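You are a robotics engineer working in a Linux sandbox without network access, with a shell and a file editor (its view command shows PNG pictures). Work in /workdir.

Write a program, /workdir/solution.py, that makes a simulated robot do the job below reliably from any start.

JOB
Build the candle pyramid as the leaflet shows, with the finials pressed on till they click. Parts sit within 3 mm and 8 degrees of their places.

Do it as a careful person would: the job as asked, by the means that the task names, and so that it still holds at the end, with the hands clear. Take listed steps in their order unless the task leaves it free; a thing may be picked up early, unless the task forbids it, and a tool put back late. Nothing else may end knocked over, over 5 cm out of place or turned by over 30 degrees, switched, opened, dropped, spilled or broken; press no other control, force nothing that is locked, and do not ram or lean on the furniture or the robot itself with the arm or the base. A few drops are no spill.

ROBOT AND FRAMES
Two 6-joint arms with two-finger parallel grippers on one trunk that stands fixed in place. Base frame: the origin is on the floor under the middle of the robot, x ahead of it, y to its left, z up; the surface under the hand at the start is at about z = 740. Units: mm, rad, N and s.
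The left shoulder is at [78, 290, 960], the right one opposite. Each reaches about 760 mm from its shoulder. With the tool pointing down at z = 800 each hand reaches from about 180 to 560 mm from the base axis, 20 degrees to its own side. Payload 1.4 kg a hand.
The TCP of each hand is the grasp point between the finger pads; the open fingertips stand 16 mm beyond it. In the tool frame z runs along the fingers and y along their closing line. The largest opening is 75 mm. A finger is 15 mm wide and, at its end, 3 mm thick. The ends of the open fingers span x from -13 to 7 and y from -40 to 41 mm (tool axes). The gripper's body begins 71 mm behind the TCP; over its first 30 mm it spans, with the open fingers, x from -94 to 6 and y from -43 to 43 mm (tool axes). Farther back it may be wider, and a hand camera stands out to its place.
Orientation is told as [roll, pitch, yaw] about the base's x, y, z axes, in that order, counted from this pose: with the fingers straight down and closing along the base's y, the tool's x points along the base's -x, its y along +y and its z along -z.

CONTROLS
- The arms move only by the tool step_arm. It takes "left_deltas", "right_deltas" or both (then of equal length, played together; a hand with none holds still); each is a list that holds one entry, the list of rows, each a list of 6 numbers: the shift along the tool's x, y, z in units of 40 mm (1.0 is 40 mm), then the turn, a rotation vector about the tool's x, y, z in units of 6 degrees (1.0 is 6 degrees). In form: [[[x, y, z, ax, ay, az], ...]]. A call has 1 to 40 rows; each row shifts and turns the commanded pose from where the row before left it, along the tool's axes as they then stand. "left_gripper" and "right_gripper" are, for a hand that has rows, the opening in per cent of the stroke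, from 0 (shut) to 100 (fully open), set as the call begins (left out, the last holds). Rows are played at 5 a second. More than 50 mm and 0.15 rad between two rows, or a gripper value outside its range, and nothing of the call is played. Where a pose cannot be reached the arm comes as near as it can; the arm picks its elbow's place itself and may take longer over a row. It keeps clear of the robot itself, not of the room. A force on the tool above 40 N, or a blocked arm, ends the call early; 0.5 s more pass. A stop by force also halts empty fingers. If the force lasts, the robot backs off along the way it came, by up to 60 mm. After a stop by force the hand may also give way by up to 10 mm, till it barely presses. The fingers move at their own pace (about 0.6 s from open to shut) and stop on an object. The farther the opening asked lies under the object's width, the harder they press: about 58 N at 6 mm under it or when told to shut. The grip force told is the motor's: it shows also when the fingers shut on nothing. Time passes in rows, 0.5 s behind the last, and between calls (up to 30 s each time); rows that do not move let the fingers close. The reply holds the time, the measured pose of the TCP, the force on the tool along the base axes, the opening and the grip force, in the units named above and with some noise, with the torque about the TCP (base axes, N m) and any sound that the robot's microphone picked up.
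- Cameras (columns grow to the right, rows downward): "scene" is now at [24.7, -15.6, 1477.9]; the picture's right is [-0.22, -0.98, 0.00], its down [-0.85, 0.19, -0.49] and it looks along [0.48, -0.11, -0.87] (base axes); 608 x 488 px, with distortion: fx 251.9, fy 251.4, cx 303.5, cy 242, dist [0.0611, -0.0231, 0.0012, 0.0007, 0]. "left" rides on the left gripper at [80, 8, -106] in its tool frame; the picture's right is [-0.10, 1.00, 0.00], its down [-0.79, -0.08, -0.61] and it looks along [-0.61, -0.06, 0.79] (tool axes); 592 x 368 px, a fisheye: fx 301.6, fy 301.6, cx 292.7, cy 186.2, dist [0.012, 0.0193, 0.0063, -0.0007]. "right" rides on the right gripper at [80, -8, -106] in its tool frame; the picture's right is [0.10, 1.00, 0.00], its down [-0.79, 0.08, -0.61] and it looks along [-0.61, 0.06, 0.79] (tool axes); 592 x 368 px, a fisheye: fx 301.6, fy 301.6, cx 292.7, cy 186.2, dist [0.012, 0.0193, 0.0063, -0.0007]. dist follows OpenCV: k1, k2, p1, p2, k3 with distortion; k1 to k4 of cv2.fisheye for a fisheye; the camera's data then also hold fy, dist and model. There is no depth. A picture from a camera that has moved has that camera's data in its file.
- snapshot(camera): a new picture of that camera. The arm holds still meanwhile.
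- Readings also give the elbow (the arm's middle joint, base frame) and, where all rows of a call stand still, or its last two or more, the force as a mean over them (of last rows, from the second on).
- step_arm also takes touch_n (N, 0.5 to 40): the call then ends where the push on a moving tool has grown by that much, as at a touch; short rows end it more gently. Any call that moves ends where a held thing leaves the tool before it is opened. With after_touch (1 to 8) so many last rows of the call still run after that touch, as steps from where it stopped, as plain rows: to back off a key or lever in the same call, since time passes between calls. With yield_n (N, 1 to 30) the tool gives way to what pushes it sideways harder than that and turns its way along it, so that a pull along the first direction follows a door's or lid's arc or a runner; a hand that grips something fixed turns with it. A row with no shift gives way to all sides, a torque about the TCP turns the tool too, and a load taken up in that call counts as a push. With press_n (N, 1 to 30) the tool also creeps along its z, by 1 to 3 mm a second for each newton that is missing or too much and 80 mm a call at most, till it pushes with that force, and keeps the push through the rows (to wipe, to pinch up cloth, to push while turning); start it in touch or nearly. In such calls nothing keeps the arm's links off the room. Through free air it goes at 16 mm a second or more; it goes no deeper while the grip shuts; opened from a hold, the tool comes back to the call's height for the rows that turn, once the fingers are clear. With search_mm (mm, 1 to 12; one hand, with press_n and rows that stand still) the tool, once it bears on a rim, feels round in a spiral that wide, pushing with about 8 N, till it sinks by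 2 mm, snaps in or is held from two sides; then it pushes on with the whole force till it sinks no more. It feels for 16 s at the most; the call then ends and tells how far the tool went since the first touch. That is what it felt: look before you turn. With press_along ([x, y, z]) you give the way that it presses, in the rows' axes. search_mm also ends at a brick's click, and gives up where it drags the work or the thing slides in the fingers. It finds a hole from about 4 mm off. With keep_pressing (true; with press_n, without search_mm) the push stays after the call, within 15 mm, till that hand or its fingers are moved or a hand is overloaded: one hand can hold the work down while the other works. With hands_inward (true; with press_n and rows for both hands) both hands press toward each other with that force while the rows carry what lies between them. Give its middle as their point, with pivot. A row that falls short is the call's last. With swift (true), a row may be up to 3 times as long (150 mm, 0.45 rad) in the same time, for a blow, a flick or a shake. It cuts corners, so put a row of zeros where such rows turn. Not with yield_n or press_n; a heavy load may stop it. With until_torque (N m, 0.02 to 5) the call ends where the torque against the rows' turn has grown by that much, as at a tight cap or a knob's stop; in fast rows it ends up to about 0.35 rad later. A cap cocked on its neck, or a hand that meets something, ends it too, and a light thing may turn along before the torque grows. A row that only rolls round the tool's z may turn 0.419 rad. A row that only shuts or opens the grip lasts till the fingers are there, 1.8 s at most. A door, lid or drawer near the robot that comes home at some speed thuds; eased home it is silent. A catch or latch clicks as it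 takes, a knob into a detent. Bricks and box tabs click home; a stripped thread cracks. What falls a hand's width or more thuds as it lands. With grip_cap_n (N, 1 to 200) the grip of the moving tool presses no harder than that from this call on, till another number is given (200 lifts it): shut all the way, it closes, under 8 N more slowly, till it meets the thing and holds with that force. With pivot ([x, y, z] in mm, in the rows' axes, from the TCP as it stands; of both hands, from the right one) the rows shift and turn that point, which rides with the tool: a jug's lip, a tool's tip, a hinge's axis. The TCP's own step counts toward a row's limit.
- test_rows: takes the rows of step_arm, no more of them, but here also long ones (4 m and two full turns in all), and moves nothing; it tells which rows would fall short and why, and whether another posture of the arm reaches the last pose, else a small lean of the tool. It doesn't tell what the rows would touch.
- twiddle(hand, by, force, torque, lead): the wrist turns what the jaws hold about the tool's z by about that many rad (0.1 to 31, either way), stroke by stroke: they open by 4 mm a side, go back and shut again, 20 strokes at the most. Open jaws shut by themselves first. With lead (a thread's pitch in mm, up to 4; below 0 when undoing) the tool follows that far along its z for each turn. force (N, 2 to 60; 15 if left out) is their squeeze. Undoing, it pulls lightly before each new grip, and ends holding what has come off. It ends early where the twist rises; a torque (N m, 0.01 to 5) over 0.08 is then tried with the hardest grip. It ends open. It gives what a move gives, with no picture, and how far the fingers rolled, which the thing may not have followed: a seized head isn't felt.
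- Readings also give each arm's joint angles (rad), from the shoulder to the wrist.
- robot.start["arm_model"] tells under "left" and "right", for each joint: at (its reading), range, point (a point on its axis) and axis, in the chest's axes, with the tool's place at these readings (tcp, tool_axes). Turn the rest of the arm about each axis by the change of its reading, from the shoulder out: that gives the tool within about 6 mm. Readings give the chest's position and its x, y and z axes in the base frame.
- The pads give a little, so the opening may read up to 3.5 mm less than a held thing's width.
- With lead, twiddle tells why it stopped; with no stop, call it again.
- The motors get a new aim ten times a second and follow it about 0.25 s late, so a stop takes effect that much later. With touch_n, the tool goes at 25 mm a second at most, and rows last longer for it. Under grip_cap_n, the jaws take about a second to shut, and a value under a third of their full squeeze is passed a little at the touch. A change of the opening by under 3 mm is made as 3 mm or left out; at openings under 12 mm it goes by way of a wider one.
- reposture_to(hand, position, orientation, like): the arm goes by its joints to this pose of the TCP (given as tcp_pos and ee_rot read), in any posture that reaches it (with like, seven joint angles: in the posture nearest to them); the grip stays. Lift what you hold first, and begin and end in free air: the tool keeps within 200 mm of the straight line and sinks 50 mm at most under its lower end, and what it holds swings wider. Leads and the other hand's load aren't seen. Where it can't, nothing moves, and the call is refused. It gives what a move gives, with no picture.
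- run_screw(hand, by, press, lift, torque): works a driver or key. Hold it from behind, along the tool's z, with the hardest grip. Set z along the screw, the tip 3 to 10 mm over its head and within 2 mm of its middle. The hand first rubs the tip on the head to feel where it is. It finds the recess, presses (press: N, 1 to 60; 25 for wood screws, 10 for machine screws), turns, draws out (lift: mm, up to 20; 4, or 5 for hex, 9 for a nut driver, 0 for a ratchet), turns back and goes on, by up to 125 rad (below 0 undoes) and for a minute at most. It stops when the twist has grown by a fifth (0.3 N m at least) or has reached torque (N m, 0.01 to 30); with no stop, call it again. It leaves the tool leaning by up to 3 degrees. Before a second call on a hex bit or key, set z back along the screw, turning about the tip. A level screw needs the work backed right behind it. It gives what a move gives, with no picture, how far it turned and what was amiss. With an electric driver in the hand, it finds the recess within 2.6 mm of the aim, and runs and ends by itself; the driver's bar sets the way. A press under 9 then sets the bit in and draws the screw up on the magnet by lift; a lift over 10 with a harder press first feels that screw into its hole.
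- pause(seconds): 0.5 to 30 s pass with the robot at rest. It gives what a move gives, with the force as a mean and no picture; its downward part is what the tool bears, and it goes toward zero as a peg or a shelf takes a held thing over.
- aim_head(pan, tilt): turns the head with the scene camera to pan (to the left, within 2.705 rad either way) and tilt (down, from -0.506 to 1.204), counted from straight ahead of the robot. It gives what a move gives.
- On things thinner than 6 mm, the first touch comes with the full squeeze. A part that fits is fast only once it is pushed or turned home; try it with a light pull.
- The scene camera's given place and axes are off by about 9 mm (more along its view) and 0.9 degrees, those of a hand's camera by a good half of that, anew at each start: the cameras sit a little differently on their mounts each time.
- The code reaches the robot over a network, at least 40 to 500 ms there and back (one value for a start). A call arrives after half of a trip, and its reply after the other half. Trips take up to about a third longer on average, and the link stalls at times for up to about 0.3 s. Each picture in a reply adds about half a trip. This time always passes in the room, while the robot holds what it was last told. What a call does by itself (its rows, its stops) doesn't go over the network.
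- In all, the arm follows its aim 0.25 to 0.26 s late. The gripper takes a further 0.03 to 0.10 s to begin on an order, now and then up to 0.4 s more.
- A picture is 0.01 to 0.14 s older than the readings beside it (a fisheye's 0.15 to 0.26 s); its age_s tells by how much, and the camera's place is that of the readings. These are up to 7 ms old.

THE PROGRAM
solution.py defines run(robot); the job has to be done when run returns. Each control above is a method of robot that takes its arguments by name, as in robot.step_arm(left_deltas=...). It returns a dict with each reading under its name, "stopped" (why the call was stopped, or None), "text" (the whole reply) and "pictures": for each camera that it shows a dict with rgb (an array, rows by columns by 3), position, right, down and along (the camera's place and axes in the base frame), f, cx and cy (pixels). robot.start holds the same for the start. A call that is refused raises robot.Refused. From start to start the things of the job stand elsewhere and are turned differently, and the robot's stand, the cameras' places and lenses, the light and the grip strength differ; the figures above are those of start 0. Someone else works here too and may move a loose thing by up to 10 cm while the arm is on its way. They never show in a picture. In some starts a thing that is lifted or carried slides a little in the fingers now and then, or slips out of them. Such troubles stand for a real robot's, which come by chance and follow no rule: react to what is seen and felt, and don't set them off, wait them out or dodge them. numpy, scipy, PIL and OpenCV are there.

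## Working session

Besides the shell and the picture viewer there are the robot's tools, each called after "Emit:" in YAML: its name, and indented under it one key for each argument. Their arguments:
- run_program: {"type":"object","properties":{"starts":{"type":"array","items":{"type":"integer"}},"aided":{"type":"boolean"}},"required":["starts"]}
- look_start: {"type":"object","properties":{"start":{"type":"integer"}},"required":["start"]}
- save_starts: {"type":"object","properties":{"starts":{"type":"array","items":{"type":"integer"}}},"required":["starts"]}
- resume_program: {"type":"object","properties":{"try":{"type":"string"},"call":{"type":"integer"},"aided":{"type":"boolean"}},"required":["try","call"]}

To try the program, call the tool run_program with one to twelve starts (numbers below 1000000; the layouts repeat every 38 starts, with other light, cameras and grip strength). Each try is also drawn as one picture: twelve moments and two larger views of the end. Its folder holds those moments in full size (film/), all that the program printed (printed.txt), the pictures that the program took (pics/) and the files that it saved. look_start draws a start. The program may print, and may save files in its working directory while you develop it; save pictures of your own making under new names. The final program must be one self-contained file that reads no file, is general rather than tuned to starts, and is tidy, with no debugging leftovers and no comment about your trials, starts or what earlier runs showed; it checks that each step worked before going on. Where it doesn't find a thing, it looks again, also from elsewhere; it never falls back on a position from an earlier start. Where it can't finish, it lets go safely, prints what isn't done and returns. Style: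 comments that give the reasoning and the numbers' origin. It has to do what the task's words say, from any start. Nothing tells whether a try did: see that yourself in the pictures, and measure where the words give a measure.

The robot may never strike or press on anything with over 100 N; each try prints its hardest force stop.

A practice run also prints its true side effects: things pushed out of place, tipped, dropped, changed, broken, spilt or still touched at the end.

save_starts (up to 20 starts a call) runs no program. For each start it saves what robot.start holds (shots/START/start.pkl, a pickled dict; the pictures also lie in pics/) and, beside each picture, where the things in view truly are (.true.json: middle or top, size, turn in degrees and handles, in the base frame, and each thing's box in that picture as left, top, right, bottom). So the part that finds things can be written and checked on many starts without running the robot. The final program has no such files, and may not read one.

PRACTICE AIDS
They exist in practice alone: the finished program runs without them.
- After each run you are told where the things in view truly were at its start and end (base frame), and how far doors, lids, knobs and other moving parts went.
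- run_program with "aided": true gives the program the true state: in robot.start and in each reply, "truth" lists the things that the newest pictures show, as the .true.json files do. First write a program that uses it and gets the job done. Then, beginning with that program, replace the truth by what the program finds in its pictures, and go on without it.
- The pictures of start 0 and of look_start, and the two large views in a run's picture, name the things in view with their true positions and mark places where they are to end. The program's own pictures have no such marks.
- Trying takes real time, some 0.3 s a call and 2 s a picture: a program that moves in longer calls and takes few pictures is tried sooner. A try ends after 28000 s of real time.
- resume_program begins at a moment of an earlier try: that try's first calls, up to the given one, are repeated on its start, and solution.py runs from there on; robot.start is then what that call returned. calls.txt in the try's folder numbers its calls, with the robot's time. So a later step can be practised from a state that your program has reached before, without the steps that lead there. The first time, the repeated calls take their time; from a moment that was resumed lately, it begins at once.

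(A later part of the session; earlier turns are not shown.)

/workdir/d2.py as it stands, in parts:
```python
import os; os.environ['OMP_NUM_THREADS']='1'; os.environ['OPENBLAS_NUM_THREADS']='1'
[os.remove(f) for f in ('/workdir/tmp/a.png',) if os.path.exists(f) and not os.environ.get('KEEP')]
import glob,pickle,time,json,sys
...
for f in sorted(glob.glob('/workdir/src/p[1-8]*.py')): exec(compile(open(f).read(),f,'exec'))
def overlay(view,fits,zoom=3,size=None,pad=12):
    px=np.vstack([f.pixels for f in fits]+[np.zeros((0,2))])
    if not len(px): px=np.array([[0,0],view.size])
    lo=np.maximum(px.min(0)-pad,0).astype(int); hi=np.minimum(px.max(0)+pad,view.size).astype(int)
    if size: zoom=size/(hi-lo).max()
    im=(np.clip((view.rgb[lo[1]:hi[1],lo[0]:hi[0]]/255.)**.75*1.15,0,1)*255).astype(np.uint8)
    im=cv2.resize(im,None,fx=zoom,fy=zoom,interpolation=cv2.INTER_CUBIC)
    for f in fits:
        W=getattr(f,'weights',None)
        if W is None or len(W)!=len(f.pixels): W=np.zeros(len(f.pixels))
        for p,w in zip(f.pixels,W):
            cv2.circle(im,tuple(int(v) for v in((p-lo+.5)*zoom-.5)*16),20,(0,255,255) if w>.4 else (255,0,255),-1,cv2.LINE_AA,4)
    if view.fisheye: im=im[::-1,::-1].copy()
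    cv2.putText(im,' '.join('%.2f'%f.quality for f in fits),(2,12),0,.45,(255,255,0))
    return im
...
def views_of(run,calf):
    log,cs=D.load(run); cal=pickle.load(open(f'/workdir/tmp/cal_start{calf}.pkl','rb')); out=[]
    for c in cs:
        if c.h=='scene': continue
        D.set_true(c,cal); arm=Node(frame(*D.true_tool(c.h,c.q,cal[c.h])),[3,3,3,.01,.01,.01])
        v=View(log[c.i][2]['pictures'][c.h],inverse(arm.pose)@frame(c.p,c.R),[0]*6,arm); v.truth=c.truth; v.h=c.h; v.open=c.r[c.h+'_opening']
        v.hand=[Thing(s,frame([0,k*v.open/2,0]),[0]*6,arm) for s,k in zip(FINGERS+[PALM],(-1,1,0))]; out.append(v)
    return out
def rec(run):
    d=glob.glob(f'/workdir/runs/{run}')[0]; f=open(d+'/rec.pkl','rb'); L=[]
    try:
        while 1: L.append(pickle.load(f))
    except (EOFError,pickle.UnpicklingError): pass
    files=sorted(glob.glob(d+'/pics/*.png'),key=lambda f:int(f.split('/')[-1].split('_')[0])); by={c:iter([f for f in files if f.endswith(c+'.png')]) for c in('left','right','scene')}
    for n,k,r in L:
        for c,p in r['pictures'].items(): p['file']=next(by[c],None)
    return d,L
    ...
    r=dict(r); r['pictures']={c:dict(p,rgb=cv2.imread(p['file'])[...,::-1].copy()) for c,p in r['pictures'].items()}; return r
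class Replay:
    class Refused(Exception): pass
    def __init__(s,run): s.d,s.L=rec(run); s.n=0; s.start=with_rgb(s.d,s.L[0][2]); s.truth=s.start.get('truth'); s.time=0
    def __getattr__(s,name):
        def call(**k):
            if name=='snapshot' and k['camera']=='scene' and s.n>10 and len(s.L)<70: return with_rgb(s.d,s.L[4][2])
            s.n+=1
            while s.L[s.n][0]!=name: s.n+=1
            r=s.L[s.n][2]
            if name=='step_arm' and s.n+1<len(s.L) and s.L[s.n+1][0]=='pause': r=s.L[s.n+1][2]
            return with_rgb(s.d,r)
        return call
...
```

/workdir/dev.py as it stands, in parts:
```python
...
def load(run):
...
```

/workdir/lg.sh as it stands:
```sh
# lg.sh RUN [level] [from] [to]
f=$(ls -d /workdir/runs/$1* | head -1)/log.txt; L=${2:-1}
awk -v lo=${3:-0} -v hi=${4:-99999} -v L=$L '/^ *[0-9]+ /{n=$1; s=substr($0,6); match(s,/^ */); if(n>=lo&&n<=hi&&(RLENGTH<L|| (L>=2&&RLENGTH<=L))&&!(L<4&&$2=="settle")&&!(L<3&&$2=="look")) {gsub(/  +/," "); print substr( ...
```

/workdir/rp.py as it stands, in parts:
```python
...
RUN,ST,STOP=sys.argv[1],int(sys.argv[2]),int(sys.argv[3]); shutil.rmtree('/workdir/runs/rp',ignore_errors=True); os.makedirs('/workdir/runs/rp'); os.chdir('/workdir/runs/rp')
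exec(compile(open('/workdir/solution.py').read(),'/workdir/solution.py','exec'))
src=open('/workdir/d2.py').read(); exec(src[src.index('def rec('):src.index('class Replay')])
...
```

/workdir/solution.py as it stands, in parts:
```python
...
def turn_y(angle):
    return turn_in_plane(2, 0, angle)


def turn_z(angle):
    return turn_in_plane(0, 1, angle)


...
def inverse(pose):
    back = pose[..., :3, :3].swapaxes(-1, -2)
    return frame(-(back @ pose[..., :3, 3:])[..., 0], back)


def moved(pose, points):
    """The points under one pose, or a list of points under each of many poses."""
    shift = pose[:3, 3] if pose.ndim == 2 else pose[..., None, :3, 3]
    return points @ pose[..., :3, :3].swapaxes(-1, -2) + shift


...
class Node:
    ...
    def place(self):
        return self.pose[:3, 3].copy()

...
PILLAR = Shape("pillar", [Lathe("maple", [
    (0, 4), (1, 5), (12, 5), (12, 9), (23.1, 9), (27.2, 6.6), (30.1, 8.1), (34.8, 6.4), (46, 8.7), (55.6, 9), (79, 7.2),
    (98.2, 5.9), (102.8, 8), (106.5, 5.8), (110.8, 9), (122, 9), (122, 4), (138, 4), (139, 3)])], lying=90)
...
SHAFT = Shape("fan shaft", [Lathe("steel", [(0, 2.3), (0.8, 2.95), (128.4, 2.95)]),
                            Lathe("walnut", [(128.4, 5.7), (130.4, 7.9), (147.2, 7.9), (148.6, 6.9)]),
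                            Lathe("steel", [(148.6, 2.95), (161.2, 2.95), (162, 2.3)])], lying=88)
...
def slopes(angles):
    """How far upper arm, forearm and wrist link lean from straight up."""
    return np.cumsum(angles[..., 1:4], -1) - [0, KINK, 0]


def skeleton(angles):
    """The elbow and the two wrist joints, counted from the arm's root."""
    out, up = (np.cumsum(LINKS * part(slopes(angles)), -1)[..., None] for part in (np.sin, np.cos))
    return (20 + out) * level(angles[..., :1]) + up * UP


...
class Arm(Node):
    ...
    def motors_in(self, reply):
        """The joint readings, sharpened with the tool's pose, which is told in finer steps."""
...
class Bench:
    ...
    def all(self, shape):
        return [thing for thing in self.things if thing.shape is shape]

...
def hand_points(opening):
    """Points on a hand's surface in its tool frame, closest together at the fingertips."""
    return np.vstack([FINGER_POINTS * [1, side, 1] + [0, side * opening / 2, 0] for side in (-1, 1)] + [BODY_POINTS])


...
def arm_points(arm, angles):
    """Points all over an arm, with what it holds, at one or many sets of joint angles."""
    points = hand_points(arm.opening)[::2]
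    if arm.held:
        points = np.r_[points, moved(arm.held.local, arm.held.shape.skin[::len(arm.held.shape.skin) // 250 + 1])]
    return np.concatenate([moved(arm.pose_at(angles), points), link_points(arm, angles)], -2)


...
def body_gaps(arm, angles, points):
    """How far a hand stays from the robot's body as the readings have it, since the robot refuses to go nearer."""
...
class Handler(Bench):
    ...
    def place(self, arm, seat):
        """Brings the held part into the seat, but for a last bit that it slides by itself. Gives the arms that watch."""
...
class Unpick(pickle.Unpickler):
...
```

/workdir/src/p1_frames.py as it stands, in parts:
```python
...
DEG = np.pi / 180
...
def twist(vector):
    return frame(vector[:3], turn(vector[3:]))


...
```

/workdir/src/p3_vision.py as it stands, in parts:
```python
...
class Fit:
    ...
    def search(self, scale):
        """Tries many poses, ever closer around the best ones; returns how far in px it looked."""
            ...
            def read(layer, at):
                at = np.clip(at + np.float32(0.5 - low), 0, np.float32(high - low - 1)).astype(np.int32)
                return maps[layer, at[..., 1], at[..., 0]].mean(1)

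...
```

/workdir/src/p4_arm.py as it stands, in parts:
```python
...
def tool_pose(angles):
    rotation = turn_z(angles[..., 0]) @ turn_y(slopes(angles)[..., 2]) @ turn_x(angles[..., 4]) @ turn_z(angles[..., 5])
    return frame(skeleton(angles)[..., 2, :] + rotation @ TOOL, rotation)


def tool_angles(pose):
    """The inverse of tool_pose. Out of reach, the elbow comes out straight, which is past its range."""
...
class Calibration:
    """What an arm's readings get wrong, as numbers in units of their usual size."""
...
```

Emit:
run_program:
  starts: [0,1,3,13,16,18,22,28]
  aided: true

```text
start 0: the program ran to its end; ended at 1963 s after 1003 calls; force stops 0; side effects: none; picture: runs/034_start0/film.png
truly, at the start (base frame, mm): pyramid base middle [585.0, -49.0, 755.0], turned -89.0 degrees; maple turntable middle [421.0, -306.0, 753.0], turned -14.0 degrees; cherry crown middle [585.0, -240.0, 752.0], turned -90.0 degrees; fan shaft middle [358.0, -184.0, 825.0], turned -90.0 degrees; vane wheel middle [608.0, 164.0, 763.0], turned -79.0 degrees; maple pillar middle [388.0, 221.0, 822.0], turned -85.0 degrees; turned tree middle [413.0, 6.0, 767.0], turned -91.0 degrees; red candle middle [334.0, 217.0, 780.0], turned -85.0 degrees; maple pillar middle [392.0, 174.0, 822.0], turned -85.0 degrees; turned tree middle [462.0, 83.0, 767.0], turned -58.0 degrees; red candle middle [338.0, 169.0, 780.0], turned -85.0 degrees; maple pillar middle [396.0, 126.0, 822.0], turned -85.0 degrees; turned tree middle [314.0, -151.0, 767.0], turned 135.0 degrees; red candle middle [342.0, 121.0, 780.0], turned -85.0 degrees; maple pillar middle [400.0, 78.0, 822.0], turned -85.0 degrees; turned tree middle [473.0, -200.0, 767.0], turned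 84.0 degrees
truly, at the end (base frame, mm): pyramid base middle [538.0, -54.0, 755.0], turned -54.0 degrees; maple turntable middle [537.0, -54.0, 776.0], turned 32.0 degrees; cherry crown middle [537.0, -54.0, 883.0], turned -54.0 degrees; fan shaft middle [537.0, -54.0, 851.0], turned -84.0 degrees; vane wheel middle [536.0, -53.0, 941.0], turned -102.0 degrees; maple pillar middle [480.0, -45.0, 818.0], turned -111.0 degrees; turned tree middle [553.0, -80.0, 791.0], turned -127.0 degrees; red candle middle [473.0, -101.0, 796.0], turned -140.0 degrees; maple pillar middle [528.0, -111.0, 818.0], turned -137.0 degrees; turned tree middle [511.0, -70.0, 791.0], turned 45.0 degrees; red candle middle [491.0, 11.0, 796.0], turned -90.0 degrees; maple pillar middle [547.0, 3.0, 819.0], turned -101.0 degrees; turned tree middle [521.0, -29.0, 791.0], turned 97.0 degrees; red candle middle [584.0, -119.0, 796.0], turned -69.0 degrees; maple pillar middle [594.0, -64.0, 819.0], turned -109.0 degrees; turned tree middle [562.0, -39.0, 791.0], turned 95.0 degrees

start 1: the program ran to its end; ended at 1108 s after 491 calls; force stops 0; side effects: py pillar1 is still touched; picture: runs/034_start1/film.png
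truly, at the start (base frame, mm): pyramid base middle [552.0, -26.0, 755.0], turned -90.0 degrees; maple turntable middle [474.0, -269.0, 753.0], turned 90.0 degrees; cherry crown middle [618.0, -219.0, 752.0], turned 85.0 degrees; fan shaft middle [377.0, -217.0, 825.0], turned -85.0 degrees; vane wheel middle [602.0, 182.0, 763.0], turned -94.0 degrees; maple pillar middle [394.0, 243.0, 822.0], turned -91.0 degrees; turned tree middle [683.0, -15.0, 767.0], turned 53.0 degrees; red candle middle [340.0, 245.0, 780.0], turned -91.0 degrees; maple pillar middle [393.0, 195.0, 822.0], turned -91.0 degrees; turned tree middle [350.0, -307.0, 767.0], turned -83.0 degrees; red candle middle [339.0, 197.0, 780.0], turned -91.0 degrees; maple pillar middle [392.0, 147.0, 822.0], turned -91.0 degrees; turned tree middle [318.0, -177.0, 767.0], turned 82.0 degrees; red candle middle [338.0, 149.0, 780.0], turned -91.0 degrees; maple pillar middle [391.0, 99.0, 822.0], turned -91.0 degrees; turned tree middle [584.0, -345.0, 767.0], turned -38.0 degrees
truly, at the end (base frame, mm): pyramid base middle [495.0, -18.0, 755.0], turned -59.0 degrees; maple turntable middle [495.0, -18.0, 776.0], turned 121.0 degrees; cherry crown middle [618.0, -219.0, 752.0], turned 85.0 degrees; fan shaft middle [377.0, -217.0, 825.0], turned -85.0 degrees; vane wheel middle [602.0, 182.0, 763.0], turned -94.0 degrees; maple pillar middle [447.0, 80.0, 771.0], turned -123.0 degrees; turned tree middle [469.0, -33.0, 791.0], turned 5.0 degrees; red candle middle [340.0, 245.0, 780.0], turned -91.0 degrees; maple pillar middle [511.0, 37.0, 837.0], turned -147.0 degrees; turned tree middle [479.0, 8.0, 791.0], turned 7.0 degrees; red candle middle [339.0, 197.0, 780.0], turned -91.0 degrees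; maple pillar middle [392.0, 147.0, 822.0], turned -91.0 degrees; turned tree middle [510.0, -43.0, 791.0], turned 93.0 degrees; red candle middle [338.0, 149.0, 780.0], turned -91.0 degrees; maple pillar middle [551.0, -32.0, 819.0], turned -113.0 degrees; turned tree middle [520.0, -2.0, 791.0], turned 23.0 degrees
Trouble: the base lies otherwise than it seemed.
Trouble: the tree has slid in the fingers.
Trouble: the pillar is not where it was expected.
Trouble: the pillar is not where it was seen.
Trouble: the pillar does not go in.
Trouble: there is no place for the pillar.
Trouble: there is no place for the pillar.
Trouble: there is no place for the pillar.

start 3: the program ran to its end; ended at 1848 s after 831 calls; force stops 0; side effects: py tree2 is still touched; picture: runs/034_start3/film.png
truly, at the start (base frame, mm): pyramid base middle [445.0, -40.0, 755.0], turned -90.0 degrees; maple turntable middle [343.0, -306.0, 753.0], turned -110.0 degrees; cherry crown middle [547.0, -244.0, 752.0], turned -93.0 degrees; fan shaft middle [258.0, -184.0, 825.0], turned -90.0 degrees; vane wheel middle [502.0, 185.0, 763.0], turned -86.0 degrees; maple pillar middle [295.0, 264.0, 822.0], turned -74.0 degrees; turned tree middle [312.0, -92.0, 767.0], turned 33.0 degrees; red candle middle [244.0, 249.0, 780.0], turned -74.0 degrees; maple pillar middle [309.0, 218.0, 822.0], turned -74.0 degrees; turned tree middle [308.0, 14.0, 767.0], turned -172.0 degrees; red candle middle [257.0, 203.0, 780.0], turned -74.0 degrees; maple pillar middle [322.0, 171.0, 822.0], turned -74.0 degrees; turned tree middle [201.0, -186.0, 767.0], turned 133.0 degrees; red candle middle [270.0, 157.0, 780.0], turned -74.0 degrees; maple pillar middle [335.0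, 125.0, 822.0], turned -74.0 degrees; turned tree middle [387.0, -208.0, 767.0], turned 112.0 degrees
truly, at the end (base frame, mm): pyramid base middle [445.0, -40.0, 755.0], turned -90.0 degrees; maple turntable middle [445.0, -40.0, 776.0], turned -68.0 degrees; cherry crown middle [547.0, -244.0, 752.0], turned -93.0 degrees; fan shaft middle [258.0, -184.0, 825.0], turned -90.0 degrees; vane wheel middle [502.0, 185.0, 763.0], turned -86.0 degrees; maple pillar middle [295.0, 263.0, 822.0], turned -74.0 degrees; turned tree middle [434.0, -13.0, 791.0], turned 33.0 degrees; red candle middle [243.0, 249.0, 780.0], turned -74.0 degrees; maple pillar middle [308.0, 217.0, 822.0], turned -74.0 degrees; turned tree middle [456.0, -68.0, 791.0], turned -106.0 degrees; red candle middle [256.0, 202.0, 780.0], turned -74.0 degrees; maple pillar middle [321.0, 171.0, 822.0], turned -74.0 degrees; turned tree middle [294.0, -493.0, 992.0], turned 128.0 degrees; red candle middle [269.0, 156.0, 780.0], turned -74.0 degrees; maple pillar middle [342.0, 136.0, 823.0], turned -69.0 degrees; turned tree middle [473.0, -29.0, 791.0], turned 123.0 degrees
Trouble: the right arm stopped: stopped in row 5 (right hand): the arm was blocked (forearm on something outside); the commanded pose is now the measured one.
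Trouble: the right arm stopped: stopped in row 10 (right hand): the arm was blocked (forearm on something outside); the commanded pose is now the measured one.
Trouble: the tree does not go in.
Trouble: the tree does not go in.
Trouble: the tree does not go in.
Trouble: the tree does not go in.
Trouble: the tree does not go in.

start 13: the program ran to its end; ended at 1813 s after 810 calls; force stops 0; side effects: py candle1 is still touched; py pillar2 is still touched; picture: runs/034_start13/film.png
truly, at the start (base frame, mm): pyramid base middle [598.0, 112.0, 755.0], turned -76.0 degrees; maple turntable middle [434.0, -141.0, 753.0], turned -98.0 degrees; cherry crown middle [580.0, -94.0, 752.0], turned -90.0 degrees; fan shaft middle [358.0, -34.0, 825.0], turned -90.0 degrees; vane wheel middle [584.0, 336.0, 763.0], turned 86.0 degrees; maple pillar middle [400.0, 417.0, 822.0], turned -92.0 degrees; turned tree middle [416.0, 17.0, 767.0], turned -10.0 degrees; red candle middle [346.0, 418.0, 780.0], turned -92.0 degrees; maple pillar middle [399.0, 369.0, 822.0], turned -92.0 degrees; turned tree middle [302.0, -25.0, 767.0], turned 106.0 degrees; red candle middle [345.0, 371.0, 780.0], turned -92.0 degrees; maple pillar middle [397.0, 321.0, 822.0], turned -92.0 degrees; turned tree middle [298.0, 81.0, 749.0], turned 52.0 degrees; red candle middle [343.0, 323.0, 780.0], turned -92.0 degrees; maple pillar middle [396.0, 273.0, 822.0], turned -92.0 degrees; turned tree middle [587.0, -194.0, 767.0], turned 126.0 degrees
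truly, at the end (base frame, mm): pyramid base middle [558.0, 60.0, 755.0], turned -37.0 degrees; maple turntable middle [558.0, 61.0, 776.0], turned -127.0 degrees; cherry crown middle [581.0, -102.0, 752.0], turned -91.0 degrees; fan shaft middle [358.0, -34.0, 825.0], turned -90.0 degrees; vane wheel middle [584.0, 336.0, 763.0], turned 86.0 degrees; maple pillar middle [616.0, 69.0, 819.0], turned -109.0 degrees; turned tree middle [576.0, 85.0, 792.0], turned 61.0 degrees; red candle middle [606.0, 124.0, 796.0], turned -108.0 degrees; maple pillar middle [550.0, 118.0, 819.0], turned -138.0 degrees; turned tree middle [582.0, 43.0, 791.0], turned 159.0 degrees; red candle middle [490.0, 73.0, 817.0], turned -130.0 degrees; maple pillar middle [500.0, 46.0, 819.0], turned -93.0 degrees; turned tree middle [540.0, 37.0, 791.0], turned 41.0 degrees; red candle middle [341.0, 325.0, 780.0], turned -92.0 degrees; maple pillar middle [566.0, 3.0, 818.0], turned -93.0 degrees; turned tree middle [534.0, 79.0, 791.0], turned 169.0 degrees
Trouble: the pillar does not go in.
Trouble: the left arm stopped: a row fell short.
Trouble: the arms are in each other's way.
Trouble: the arms are in each other's way.
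Trouble: the arms are in each other's way.

start 16: the program ran to its end; ended at 1600 s after 705 calls; force stops 0; side effects: py finial1 on the floor; py shaft is still touched; picture: runs/034_start16/film.png
truly, at the start (base frame, mm): pyramid base middle [531.0, -95.0, 755.0], turned -98.0 degrees; maple turntable middle [385.0, -335.0, 753.0], turned -90.0 degrees; cherry crown middle [542.0, -322.0, 752.0], turned 128.0 degrees; fan shaft middle [317.0, -244.0, 825.0], turned -88.0 degrees; vane wheel middle [526.0, 135.0, 763.0], turned -89.0 degrees; maple pillar middle [365.0, 177.0, 822.0], turned -100.0 degrees; turned tree middle [288.0, -2.0, 755.0], turned -111.0 degrees; red candle middle [312.0, 187.0, 780.0], turned -100.0 degrees; maple pillar middle [356.0, 130.0, 822.0], turned -100.0 degrees; turned tree middle [272.0, -339.0, 749.0], turned -156.0 degrees; red candle middle [303.0, 140.0, 780.0], turned -100.0 degrees; maple pillar middle [347.0, 83.0, 822.0], turned -100.0 degrees; turned tree middle [263.0, -169.0, 767.0], turned 91.0 degrees; red candle middle [294.0, 92.0, 780.0], turned -100.0 degrees; maple pillar middle [339.0, 35.0, 822.0], turned -100.0 degrees; turned tree middle [382.0, -242.0, 767.0], turned 139.0 degrees
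truly, at the end (base frame, mm): pyramid base middle [510.0, -90.0, 755.0], turned -121.0 degrees; maple turntable middle [509.0, -90.0, 776.0], turned -27.0 degrees; cherry crown middle [542.0, -322.0, 752.0], turned 128.0 degrees; fan shaft middle [188.0, -281.0, 810.0], turned -81.0 degrees; vane wheel middle [526.0, 135.0, 763.0], turned -89.0 degrees; maple pillar middle [382.0, 174.0, 823.0], turned -132.0 degrees; turned tree middle [495.0, -117.0, 791.0], turned -131.0 degrees; red candle middle [313.0, 188.0, 780.0], turned -100.0 degrees; maple pillar middle [495.0, -34.0, 818.0], turned -130.0 degrees; turned tree middle [482.0, -76.0, 791.0], turned -168.0 degrees; red candle middle [305.0, 141.0, 780.0], turned -99.0 degrees; maple pillar middle [524.0, -146.0, 819.0], turned -142.0 degrees; turned tree middle [536.0, -103.0, 791.0], turned 137.0 degrees; red candle middle [297.0, 94.0, 780.0], turned -99.0 degrees; maple pillar middle [566.0, -75.0, 818.0], turned -132.0 degrees; turned tree middle [523.0, -63.0, 791.0], turned 82.0 degrees
Trouble: the tree has slid in the fingers.
Trouble: the left arm stopped: a row fell short.
Trouble: the tree has slid in the fingers.
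Trouble: the fingers shut to 0 mm on the pillar.
Trouble: the pillar is not where it was seen.
Trouble: the pillar lies otherwise than it seemed.
Trouble: the left arm stopped: a row fell short.
Trouble: no part for this step can be got at.

start 18: the program ran to its end; ended at 825 s after 417 calls; force stops 0; side effects: py pillar1 is still touched; picture: runs/034_start18/film.png
truly, at the start (base frame, mm): pyramid base middle [436.0, -54.0, 755.0], turned -90.0 degrees; maple turntable middle [351.0, -222.0, 753.0], turned 86.0 degrees; cherry crown middle [485.0, -240.0, 752.0], turned -90.0 degrees; fan shaft middle [258.0, -184.0, 825.0], turned -90.0 degrees; vane wheel middle [500.0, 186.0, 763.0], turned -90.0 degrees; maple pillar middle [328.0, 230.0, 822.0], turned -93.0 degrees; turned tree middle [573.0, 58.0, 767.0], turned -89.0 degrees; red candle middle [274.0, 234.0, 780.0], turned -93.0 degrees; maple pillar middle [325.0, 183.0, 822.0], turned -93.0 degrees; turned tree middle [220.0, -216.0, 767.0], turned -99.0 degrees; red candle middle [271.0, 186.0, 780.0], turned -93.0 degrees; maple pillar middle [323.0, 135.0, 822.0], turned -93.0 degrees; turned tree middle [270.0, -221.0, 767.0], turned 77.0 degrees; red candle middle [269.0, 138.0, 780.0], turned -93.0 degrees; maple pillar middle [320.0, 87.0, 822.0], turned -93.0 degrees; turned tree middle [378.0, -329.0, 767.0], turned -3.0 degrees
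truly, at the end (base frame, mm): pyramid base middle [436.0, -54.0, 755.0], turned -90.0 degrees; maple turntable middle [436.0, -54.0, 776.0], turned 89.0 degrees; cherry crown middle [485.0, -240.0, 752.0], turned -90.0 degrees; fan shaft middle [258.0, -182.0, 825.0], turned -90.0 degrees; vane wheel middle [500.0, 186.0, 763.0], turned -90.0 degrees; maple pillar middle [334.0, 253.0, 823.0], turned -89.0 degrees; turned tree middle [437.0, -24.0, 791.0], turned -139.0 degrees; red candle middle [275.0, 239.0, 780.0], turned -91.0 degrees; maple pillar middle [267.0, -486.0, 948.0], turned 170.0 degrees; turned tree middle [406.0, -53.0, 791.0], turned 137.0 degrees; red candle middle [274.0, 191.0, 780.0], turned -91.0 degrees; maple pillar middle [477.0, -13.0, 819.0], turned -108.0 degrees; turned tree middle [436.0, -84.0, 791.0], turned 50.0 degrees; red candle middle [273.0, 143.0, 780.0], turned -91.0 degrees; maple pillar middle [477.0, -95.0, 819.0], turned -121.0 degrees; turned tree middle [466.0, -54.0, 791.0], turned 10.0 degrees
Trouble: the left arm stopped: a row fell short.
Trouble: the pillar is not where it was expected.
Trouble: the left arm stopped: a row fell short.

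start 22: the program ran to its end; ended at 2643 s after 1339 calls; force stops 0; side effects: none; picture: runs/034_start22/film.png
truly, at the start (base frame, mm): pyramid base middle [453.0, 124.0, 755.0], turned -90.0 degrees; maple turntable middle [296.0, -126.0, 753.0], turned -100.0 degrees; cherry crown middle [494.0, -108.0, 752.0], turned 73.0 degrees; fan shaft middle [258.0, -34.0, 825.0], turned -90.0 degrees; vane wheel middle [461.0, 331.0, 763.0], turned -88.0 degrees; maple pillar middle [312.0, 377.0, 822.0], turned -90.0 degrees; turned tree middle [310.0, 124.0, 767.0], turned -87.0 degrees; red candle middle [258.0, 377.0, 780.0], turned -90.0 degrees; maple pillar middle [312.0, 329.0, 822.0], turned -90.0 degrees; turned tree middle [208.0, 7.0, 767.0], turned -120.0 degrees; red candle middle [258.0, 329.0, 780.0], turned -90.0 degrees; maple pillar middle [312.0, 281.0, 822.0], turned -90.0 degrees; turned tree middle [310.0, -209.0, 767.0], turned 64.0 degrees; red candle middle [258.0, 281.0, 780.0], turned -90.0 degrees; maple pillar middle [312.0, 233.0, 822.0], turned -90.0 degrees; turned tree middle [220.0, 90.0, 767.0], turned -8.0 degrees
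truly, at the end (base frame, mm): pyramid base middle [453.0, 123.0, 755.0], turned -90.0 degrees; maple turntable middle [452.0, 123.0, 776.0], turned -2.0 degrees; cherry crown middle [453.0, 123.0, 882.0], turned 90.0 degrees; vane wheel middle [453.0, 123.0, 941.0], turned -114.0 degrees; maple pillar middle [412.0, 164.0, 818.0], turned -122.0 degrees; turned tree middle [422.0, 124.0, 791.0], turned 60.0 degrees; red candle middle [373.0, 124.0, 796.0], turned 173.0 degrees; maple pillar middle [411.0, 82.0, 818.0], turned -112.0 degrees; red candle middle [452.0, 44.0, 796.0], turned -110.0 degrees; red candle middle [454.0, 203.0, 796.0], turned -1.0 degrees; walnut finial middle [411.0, 82.0, 895.0], turned -101.0 degrees; walnut finial middle [494.0, 164.0, 895.0], turned -121.0 degrees; walnut finial middle [412.0, 164.0, 895.0], turned 163.0 degrees; felt dauber middle [260.0, 478.0, 767.0], turned -90.0 degrees; cherry jam plug middle [305.0, -500.0, 762.0], turned -90.0 degrees; turned lid middle [258.0, 555.0, 756.0], turned -90.0 degrees
Trouble: the left arm stopped: a row fell short.

start 28: the program ran to its end; ended at 2849 s after 1321 calls; force stops 0; side effects: py finial2 is still touched; picture: runs/034_start28/film.png
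truly, at the start (base frame, mm): pyramid base middle [534.0, -49.0, 755.0], turned -85.0 degrees; maple turntable middle [392.0, -274.0, 753.0], turned -85.0 degrees; cherry crown middle [571.0, -268.0, 752.0], turned 56.0 degrees; fan shaft middle [308.0, -184.0, 825.0], turned -90.0 degrees; vane wheel middle [524.0, 169.0, 763.0], turned -81.0 degrees; maple pillar middle [362.0, 227.0, 822.0], turned -90.0 degrees; turned tree middle [257.0, 109.0, 767.0], turned 63.0 degrees; red candle middle [308.0, 227.0, 780.0], turned -90.0 degrees; maple pillar middle [362.0, 179.0, 822.0], turned -90.0 degrees; turned tree middle [363.0, 34.0, 749.0], turned 117.0 degrees; red candle middle [308.0, 179.0, 780.0], turned -90.0 degrees; maple pillar middle [362.0, 131.0, 822.0], turned -90.0 degrees; turned tree middle [427.0, 33.0, 749.0], turned 129.0 degrees; red candle middle [308.0, 131.0, 780.0], turned -90.0 degrees; maple pillar middle [362.0, 83.0, 822.0], turned -90.0 degrees; turned tree middle [271.0, -5.0, 767.0], turned -175.0 degrees
truly, at the end (base frame, mm): pyramid base middle [526.0, -65.0, 755.0], turned -58.0 degrees; maple turntable middle [525.0, -65.0, 776.0], turned -60.0 degrees; cherry crown middle [527.0, -66.0, 883.0], turned 32.0 degrees; fan shaft middle [305.0, -184.0, 825.0], turned -90.0 degrees; vane wheel middle [524.0, 169.0, 763.0], turned -81.0 degrees; maple pillar middle [463.0, -46.0, 819.0], turned -137.0 degrees; turned tree middle [551.0, -50.0, 791.0], turned -49.0 degrees; red candle middle [458.0, -106.0, 796.0], turned -120.0 degrees; maple pillar middle [513.0, -122.0, 819.0], turned -164.0 degrees; turned tree middle [499.0, -80.0, 791.0], turned 69.0 degrees; red candle middle [568.0, -132.0, 796.0], turned -77.0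 degrees; maple pillar middle [540.0, -9.0, 819.0], turned -110.0 degrees; turned tree middle [510.0, -39.0, 791.0], turned 80.0 degrees; red candle middle [594.0, -23.0, 796.0], turned -80.0 degrees; maple pillar middle [583.0, -79.0, 819.0], turned -98.0 degrees; turned tree middle [540.0, -91.0, 791.0], turned 94.0 degrees
Trouble: the tree lies otherwise than it seemed.
Trouble: the tree lies otherwise than it seemed.
Trouble: the finial does not go in.
```

View /workdir/runs/034_start0/film.png

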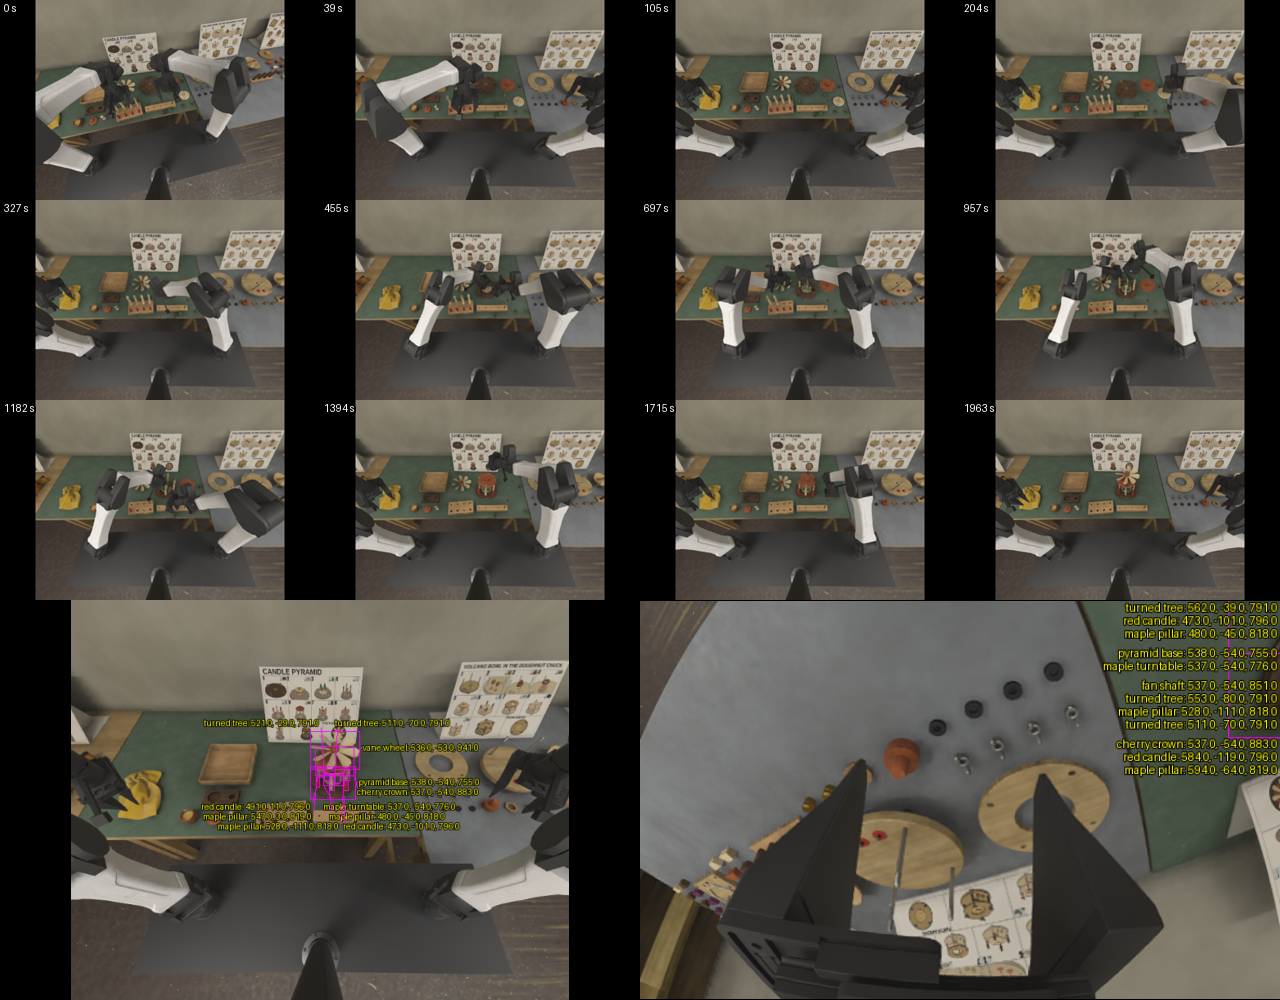

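```bash
cd /workdir; sort -k2 -n tmp/mem.txt | tail -1; for s in 0 22 28; do grep CHECK runs/034_start$s/log.txt | tail -1; done; for s in 1 3 13 16 18 28; do echo "$s: $(tail -1 runs/034_start$s/log.txt | cut -c1-150)"; done; bash lg.sh 034_start18 2 | sed -n '/pillar for/,$p' | cut -c1-130
```

```text
10:40:40 2158 1826 0.42
1001 CHECKPOINT vane wheel t=1955 cpu=185 mem=305
1337 CHECKPOINT vane wheel t=2637 cpu=149 mem=306
1016 CHECKPOINT finial t=2264 cpu=241 mem=346
1: <run_path>.Trouble: an arm cannot get clear
3: <run_path>.Trouble: too many tries have failed
13: <run_path>.Trouble: an arm cannot get clear
16: RuntimeError: stop
18: <run_path>.Trouble: an arm cannot get clear
28: <run_path>.Trouble: an arm cannot get clear
 272 FETCH pillar for [485.06 -88.3 748.09] cost 1.70
 272 pick [324.7 90.49 822.64] tilt 0 right 0.85 [ 0.25 0.43 -0.87]
 284 deliver SEAT [485.3 -88.55 817.58] 0.83 [ 0.42 0.26 -0.87]
 316 RESULT [0.5 1.07 0.24] 0.09
 317 CHECKPOINT pillar t=630 cpu=84 mem=322
 317 FETCH pillar for [483.43 -8.08 748.59] cost 1.79
 317 pick [327.35 138.67 822.64] tilt 0 right 0.89 [ 0.36 0.53 -0.77]
 331 deliver SEAT [483.51 -8.47 818.09] 0.83 [ 0.49 0.43 -0.76]
 354 RESULT [-0.75 0.15 0.44] 0.19
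 355 CHECKPOINT pillar t=692 cpu=88 mem=322
 355 FETCH pillar for [402.88 -91.03 748.51] cost 1.81
 355 pick [332.08 234.88 822.42] tilt 0 left 0.85 [ 0.47 -0.16 -0.87]
 390 TROUBLE the pillar is not where it was expected
 392 FETCH pillar for [402.88 -91.03 748.51] cost 1.93
 392 pick [329.6 186.98 822.48] tilt 1 right 0.99 [ 0.28 0.57 -0.77]
 405 deliver SEAT [403.35 -91.23 818. ] 1.08 [ 0.22 0.61 -0.76]
 412 TROUBLE the left arm stopped: a row fell short
<run_path>.Trouble: an arm cannot get clear
```

```bash
cd /workdir && cat > tmp/t16.py <<'EOF'
exec(open('/workdir/d2.py').read())
import re
for s in (3,13,16,18,22,28):
    d,L=rec(f'034_start{s}')
    for i,(n,k,r) in enumerate(L):
        if r.get('stopped') and 'blocked' in r['stopped'] and s==3 or 'as far as the arm can' in r.get('text',''):
            h='left' if 'left_deltas' in k else 'right'
            t=[l for l in r['text'].split('\n') if 'as far as' in l or 'blocked' in l][0]
            print(s,i,h,len(k[h+'_deltas'][0]),np.round(r[h+'_tcp_pos']),np.round(r[h+'_joint angles'],2),t[:330] if s==13 else t[60:220])
EOF
python tmp/t16.py; bash lg.sh 034_start18 4 355 392 | cut -c1-120
```

```text
3 290 right 5 [425.  -8. 828.] [ 1.    0.85  0.    1.6   0.56  2.37 -1.56] on something outside); the commanded pose is now the measured one
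3 328 right 10 [429.  -0. 830.] [ 1.    0.95  0.    1.35  0.8   2.35 -1.31]  on something outside); the commanded pose is now the measured one
13 810 left 12 [490.  67. 838.] [0.52 0.64 0.   1.59 0.39 1.68 0.2 ] left hand out of reach, approached as far as the arm can: row 7 (row 7: the arm would meet the other arm; short by 3.0 mm and 0.0 rad)
16 196 left 26 [546.  48. 878.] [ 0.34  0.6   0.    1.85 -0.33  0.98 -0.46] w 22 (row 22: the arm would meet the other arm; short by 17.0 mm and 0.052 rad)
16 663 left 22 [ 228. -176.  781.] [ 1.21  0.76  0.    1.67  0.14  1.38 -0.43] w 12 (row 12: the arm would meet the robot's body; short by 5.0 mm and 0.0 rad)
18 233 left 37 [ 489.  -28. 1004.] [ 0.7   0.77  0.    0.73  1.27  1.47 -1.74] w 32 (row 32: the arm would meet the other arm; short by 27.0 mm and 0.105 rad)
18 412 left 26 [323.  -8. 854.] [ 1.12  0.32  0.    2.26 -0.17  2.39  0.58] w 20 (row 20: the arm would meet the robot's body; short by 15.0 mm and 0.035 rad)
22 188 left 8 [208.   6. 789.] [ 0.86  0.36  0.    2.37  0.1   0.84 -1.14] w 3 (row 3: the arm would meet the robot's body; short by 5.0 mm and 0.017 rad)
 355 CHECKPOINT pillar t=692 cpu=88 mem=322
 355 FETCH pillar for [402.88 -91.03 748.51] cost 1.81
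 355 pick [332.08 234.88 822.42] tilt 0 left 0.85 [ 0.47 -0.16 -0.87]
 372 settle 13 [-2.41 -6.47 0.41] [-0.63 -0.35 1.12]
 374 look 61 wi92 va88 pi76 arm [ 1.4 -2.2 -3.1]
 388 settle 13 [-1.26 -6.88 0.33] [-0.22 0.16 1.44]
 390 look 62 wi89 va59 pi24 arm [ 1.1 -0.6 0.6]
 390 TROUBLE the pillar is not where it was expected
 392 FETCH pillar for [402.88 -91.03 748.51] cost 1.93
 392 pick [329.6 186.98 822.48] tilt 1 right 0.99 [ 0.28 0.57 -0.77]
<run_path>.Trouble: an arm cannot get clear
```

```bash
cd /workdir && cat > st.py <<'EOF'
"""state(run, call): the last checkpoint before that call, with arms set to the readings at that call."""
import os; os.environ['OMP_NUM_THREADS']='1'; os.environ['OPENBLAS_NUM_THREADS']='1'
import sys,pickle,glob,json
os.makedirs('/workdir/tmp/w',exist_ok=True); os.chdir('/workdir/tmp/w')
exec(compile(open('/workdir/solution.py').read(),'/workdir/solution.py','exec'))
src=open('/workdir/d2.py').read(); exec(src[src.index('def rec('):src.index('class Replay')]); exec(src[src.index('def overlay('):src.index('KIND=')])
_C={}
def state(run,call):
    if run not in _C: _C[run]=rec(run)
    d,L=_C[run]; n=max(k for k in(int(f.split('state')[-1][:-4]) for f in glob.glob(d+'/state*.pkl')) if k<=call)
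    b=Unpick(open(f'{d}/state{n}.pkl','rb')).load(); setto(b,L,call); return b,L
def setto(b,L,call):
    for a in b.arms: a.trim=np.eye(4); a.read(next(r for _,_,r in L[call::-1] if a.name+'_joint angles' in r))
def truth(L,call,word):
    return [(t['centre'],t['tilt']) for t in next(r['truth'] for _,_,r in L[call::-1] if r.get('truth')) if word in t['name']]
def pics(run,calls,crop=None,w=750):
    d,L=_C.get(run) or rec(run); ims=[]
    for c in calls:
        c=next(i for i in range(c,len(L)) if L[i][0]=='snapshot'); cam=L[c][1]['camera']; im=cv2.imread(L[c][2]['pictures'][cam]['file'])
        im=(np.clip((im/255.)**.75*1.15,0,1)*255).astype(np.uint8); im=im if cam=='scene' else im[::-1,::-1]
        im=cv2.resize(im,(w,w*368//592),interpolation=cv2.INTER_CUBIC); cv2.putText(im,'%d %s'%(c,cam),(5,18),0,.6,(0,255,255),2); ims.append(im)
    ims+=[0*ims[0]]*(len(ims)%2*(len(ims)>1)); cv2.imwrite('/workdir/tmp/a.png',np.vstack([np.hstack(ims[k:k+2]) for k in range(0,len(ims),2)]))
EOF
cat > tmp/t17.py <<'EOF'
exec(open('/workdir/st.py').read())
for c in (290,328):
    b,L=state('034_start3',c); a=b.arms[1]; q=a.angles+a.calibration.zeros; S=skeleton(q)+a.calibration.root
    P=np.vstack([moved(t.pose,t.shape.skin) for t in b.all(PILLAR)+b.all(SHAFT)]); R=turn_z(q[0])@turn_y(slopes(q)[2])
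    for nm,p in zip(('elbow','wrist','side'),S):
        i=np.linalg.norm(P-p,axis=1).argmin(); print(c,nm,p.round(),np.linalg.norm(P[i]-p).round(),(R.T@(P[i]-p)).round(),moved(inverse(a.pose),P[i]).round())
for s,c in((13,810),(16,196),(18,233)):
    b,L=state(f'034_start{s}',c); A,B=[arm_points(a,a.angles) for a in b.arms]; d,i=cKDTree(B).query(A); j=d.argmin()
    print(s,c,d.min().round(),[(len(X)-k,moved(inverse(a.pose),X[k]).round()) for a,X,k in zip(b.arms,(A,B),(j,i[j]))],[a.place.round() for a in b.arms])
for s,c in((16,663),(18,412),(22,188)):
    b,L=state(f'034_start{s}',c); a=b.arms[0]; print(s,c,body_gaps(a,a.angles,hand_points(a.opening)).round(),(skeleton(a.angles)+[60,300,960]).round().tolist())
b,L=state('034_start18',355); a=b.arms[0]; print(a.leads.T*1000,np.sqrt(a.doubt[:,0,0])*1000)
for c in range(357,373): print(c,(a.motors_in(L[c][2])*1000).round())
EOF
python tmp/t17.py
```

```text
290 elbow [ 174. -122. 1139.] 253.0 [ 42. -97. 229.] [  41.  223. -112.]
290 wrist [284.  48. 988.] 128.0 [-73.   3. 105.] [ -71.  -74. -147.]
290 side [289.  55. 915.] 79.0 [-72.   3.  32.] [ -71.  -73. -146.]
328 elbow [ 184. -109. 1117.] 234.0 [ 36. -96. 211.] [ 84. 228. -94.]
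328 wrist [305.  77. 996.] 115.0 [-47.   6. 105.] [ -82.  -39. -149.]
328 side [306.  78. 922.] 56.0 [-46.   6.  32.] [ -82.  -38. -148.]
13 810 12.0 [(np.int64(379), array([-62., -48., -75.])), (np.int64(546), array([-76., -40., -48.]))] [array([493.,  74., 837.]), array([457.,  42., 851.])]
16 196 71.0 [(np.int64(551), array([-93., -54., -53.])), (np.int64(399), array([-97.,  48., -90.]))] [array([537.,  56., 862.]), array([ 476., -107.,  830.])]
18 233 65.0 [(np.int64(625), array([-49., -52., -33.])), (np.int64(330), array([ -97.,   30., -110.]))] [array([ 494.,  -28., 1005.]), array([406., -50., 820.])]
16 663 16.0 [[131.0, 111.0, 1151.0], [204.0, -82.0, 1005.0], [218.0, -119.0, 943.0]]
18 412 6.0 [[104.0, 206.0, 1210.0], [181.0, 44.0, 1033.0], [202.0, -0.0, 978.0]]
22 188 16.0 [[133.0, 215.0, 1208.0], [234.0, 98.0, 1008.0], [249.0, 81.0, 938.0]]
[[  8.42 -41.52  42.48 -21.8    1.11  -5.4 ]
 [ 41.45  32.05   7.8   34.48   1.63   6.63]] [2.75 2.84 3.23 3.   2.63 2.69]
357 [ 708.   97. 1673. 1194.    1.    7.]
358 [-199. -279. 2260.  630.   58.   63.]
359 [-195. -272. 2260.  653.   59.   63.]
360 [-199. -279. 2260.  663.   58.   61.]
361 [-201. -273. 2260.  657.   61.   61.]
362 [-194. -284. 2260.  663.   61.   61.]
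363 [-196. -273. 2260.  656.   63.   61.]
364 [-203. -273. 2259.  663.   63.   61.]
365 [-198. -281. 2260.  663.   63.   59.]
366 [-195. -272. 2259.  663.   63.   59.]
367 [-187. -285. 2260.  645.   67.   59.]
368 [-192. -285. 2259.  649.   70.   59.]
369 [-185. -285. 2260.  651.   72.   61.]
370 [-184. -279. 2260.  651.   75.   59.]
371 [-189. -280. 2259.  651.   75.   59.]
372 [-187. -280. 2259.  651.   76.   59.]
```

```bash
cd /workdir && cat > tmp/t18.py <<'EOF'
exec(open('/workdir/st.py').read())
import re
def readpts(a):
    q=a.motors; c=a.calibration; a.calibration=Calibration(a.side,0*c.numbers); p=arm_points(a,q); a.calibration=c; return p
for s,c in((13,810),(16,196),(18,233)):
    b,L=state(f'034_start{s}',c); A,B=map(readpts,b.arms); print(s,cKDTree(B).query(A)[0].min().round())
print([l for l in L[233][2]['text'].split('\n') if 'joint' not in l and len(l)>60][:3],[k for k in L[233][2] if not k.startswith(('left','right'))])
for s,c in((18,233),(16,196),(22,188)):
    b,L=state(f'034_start{s}',c); a=b.arms[0]; P=tool_pose(a.motors_in(L[0][2])); out=[]
    for i,(n,k,r) in enumerate(L[:c+150]):
        if 'left_deltas' not in k: continue
        m=re.search(r'row (\d+):[^)]*short by ([\d.]+) mm and ([\d.]+) rad',r['text'])
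        for j,row in enumerate(k['left_deltas'][0]):
            row=np.array(row)*np.repeat([40,6*DEG],3)
            if m and j+1==int(m[1]):
                print('row',np.linalg.norm(row[:3]).round(1),np.linalg.norm(row[3:]).round(3),m[2],m[3]); P=P@twist(row*(1-float(m[2])/np.linalg.norm(row[:3]))); break
            P=P@twist(row)
        if np.abs(a.motors_in(r)-a.parked).max()<.1: out.append((i,((tool_angles(P)-a.motors_in(r))*1000).round().astype(int).tolist()))
    print(s,[o for o in out if o[0]<c][-2:],[o for o in out if o[0]>c][:2])
EOF
python tmp/t18.py
```

```text
13 6.0
16 65.0
18 65.0
['left hand out of reach, approached as far as the arm can: row 32 (row 32: the arm would meet the other arm; short by 27.0 mm and 0.105 rad)', 'chest axes: [[1.0, 0.0, 0.0], [0.0, 1.0, 0.0], [0.0, 0.0, 1.0]]'] ['stopped', 'text', 'time_s', 'chest position', 'chest axes', 'head pan, tilt', 'truth', 'pictures']
row 28.6 0.107 27.0 0.105
18 [(160, [4, -1, -1, -11, -7, 9]), (211, [3, -5, 1, -12, -7, 5])] [(234, [5, -5, 1, -8, -5, 11]), (258, [-2, -1, 4, -23, -10, -10])]
row 21.3 0.07 17.0 0.052
16 [(170, [4, -1, -8, 8, 17, -8]), (191, [6, 4, -19, 2, 14, -5])] [(197, [-1, -5, -5, 3, 8, -8]), (221, [-2, 19, 4, 11, 14, -6])]
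row 12.2 0.027 5.0 0.017
22 [(1, [3, -9, 3, 2, 9, 11]), (23, [4, 3, -8, -2, 10, 8])] [(190, [2, -8, -3, -12, 7, -10]), (228, [3, -3, -3, -7, 9, -5])]
```

```bash
cd /workdir && cat > tmp/t18.py <<'EOF'
exec(open('/workdir/st.py').read())
for s,c in((13,810),(16,196),(18,233)):
    b,L=state(f'034_start{s}',c)
    for a in b.arms: a.calibration=Calibration(a.side,0*a.calibration.numbers)
    for a,o in (b.arms,b.arms[::-1]):
        q=a.motors; S=skeleton(q)+a.calibration.root; R=turn_z(q[0])@turn_y(slopes(q)[2]); P=(arm_points(o,o.motors)-S[2])@R
        i=np.linalg.norm(P-[-50,0,0],axis=1).argmin(); qo=o.motors; So=skeleton(qo)[2]+o.calibration.root-50*(turn_z(qo[0])@turn_y(slopes(qo)[2]))[:,0]
        print(s,a.name,P[i].round(),((So-S[2])@R).round())
pics('034_start13',[772,773,806,807])
EOF
python tmp/t18.py;  bash lg.sh 034_start13 3 760 812 | grep -v look | cut -c1-110
```

```text
13 left [-16. -58.  49.] [ -44. -125.   23.]
13 right [-86.  66.  55.] [-131.   62.   77.]
16 left [  36. -164.    6.] [  36. -155.   14.]
16 right [-109.  -16.   19.] [-221.   47.  -12.]
18 left [  65. -148.  101.] [ 96. -82. 145.]
18 right [-106.  -14.  -13.] [-243.  -72.  -83.]
 789 observer [-136.94 -237.19 58.22] 0.39 267 128
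 810 TROUBLE the left arm stopped: a row fell short
 810 TROUBLE2 the arms are in each other's way
 810 TROUBLE2 the arms are in each other's way
 810 TROUBLE2 the arms are in each other's way
<run_path>.Trouble: an arm cannot get clearTraceback (most recent call last):
  File "/workdir/tmp/t18.py", line 9, in <module>
    pics('034_start13',[772,773,806,807])
    ~~~~^^^^^^^^^^^^^^^^^^^^^^^^^^^^^^^^^
  File "<string>", line 19, in pics
StopIteration
```

View /workdir/tmp/a.png

```text
The path /workdir/tmp/a.png does not exist. Please provide a valid path.
```

```bash
cd /workdir && bash lg.sh 034_start13 4 735 812 | cut -c1-110;  cat > tmp/t18.py <<'EOF'
exec(open('/workdir/st.py').read())
b,L=state('034_start13',810)
for c in list(range(786,793))+list(range(804,811)):
    n,k,r=L[c]; print(c,n[:4],[(x[0],len(v[0])) for x,v in k.items() if 'delt' in x],*[np.round(r.get(h+'_tcp_pos',0)) for h in('left','right')])
print([a.leads.T*1000 for a in b.arms])
EOF
python tmp/t18.py
```

```text
 736 look 107 wi94 va77 ca91 arm [ 1.9 2.2 -1.8]
 739 settle 3 [ 0.98 -1.22 0. ] [-0.8 0.35 -0.11]
 741 look 108 wi93 va77 ca88 arm [ 0.2 -0.2 0.1]
 755 settle 13 [ 0.22 -2.49 -0.06] [-0.27 -0.18 -0.77]
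 755 at grasp [-0.53 3.3 0.15]
 756 opening 12.80 14 [27.68 -2.53 50.41]
 758 look 109 wi94 va79 ca89 arm [ 0. -1.3 -0.4]
 758 deliver SEAT [532.9 152.11 793.29] 0.93 [ 0.49 -0.12 -0.86]
 774 settle 13 [-2.08 -7.48 0.76] [ 0.04 -0.1 0.88]
 789 settle 13 [ -3.58 -12.38 -0.04] [ 0.88 -0.4 1.56]
 789 observer [-136.94 -237.19 58.22] 0.39 267 128
 792 settle 2 [-0.9 -0.55 -1.09] [ 0.57 -0.66 -0.13]
 795 look 110 tu38 cr62 ba57 ca90 | tu0 lo93 ba62 ca82 arm [-1.6 4.3 1.2]
 809 settle 13 [ -6.89 -20.11 -0.31] [ 0.29 -0.14 2.36]
 810 TROUBLE the left arm stopped: a row fell short
 810 TROUBLE2 the arms are in each other's way
 810 TROUBLE2 the arms are in each other's way
 810 TROUBLE2 the arms are in each other's way
<run_path>.Trouble: an arm cannot get clear
786 step [('l', 6)] [533. 160. 850.] [ 294. -494.  999.]
787 step [('l', 6)] [533. 160. 850.] [ 294. -494.  999.]
788 step [('l', 6)] [532. 158. 851.] [ 294. -494.  999.]
789 step [('l', 7)] [532. 158. 851.] [ 294. -494.  999.]
790 step [('r', 26)] [532. 158. 851.] [464.  35. 938.]
791 step [('r', 5)] [532. 158. 851.] [464.  35. 939.]
792 step [('r', 5)] [532. 158. 851.] [466.  37. 942.]
804 step [('l', 7)] [526. 146. 851.] [462.  36. 839.]
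805 step [('l', 7)] [526. 146. 851.] [462.  36. 839.]
806 step [('l', 7)] [528. 151. 851.] [462.  36. 839.]
807 step [('l', 7)] [527. 149. 851.] [462.  36. 839.]
808 step [('l', 7)] [528. 152. 851.] [462.  36. 839.]
809 step [('l', 7)] [527. 149. 851.] [463.  36. 839.]
810 step [('l', 12)] [490.  67. 838.] [463.  36. 839.]
[array([[  1.76, -11.  ,  18.21, -19.74,   4.29,  -0.64],
       [ 17.28,  27.82,  18.63,  25.75,  21.47,  10.41]]), array([[ -2.24,  -6.46,   5.46, -14.09,  -0.41,  -1.18],
       [ 10.43,  27.69,  11.11,  23.86,  16.74,  14.45]])]
```

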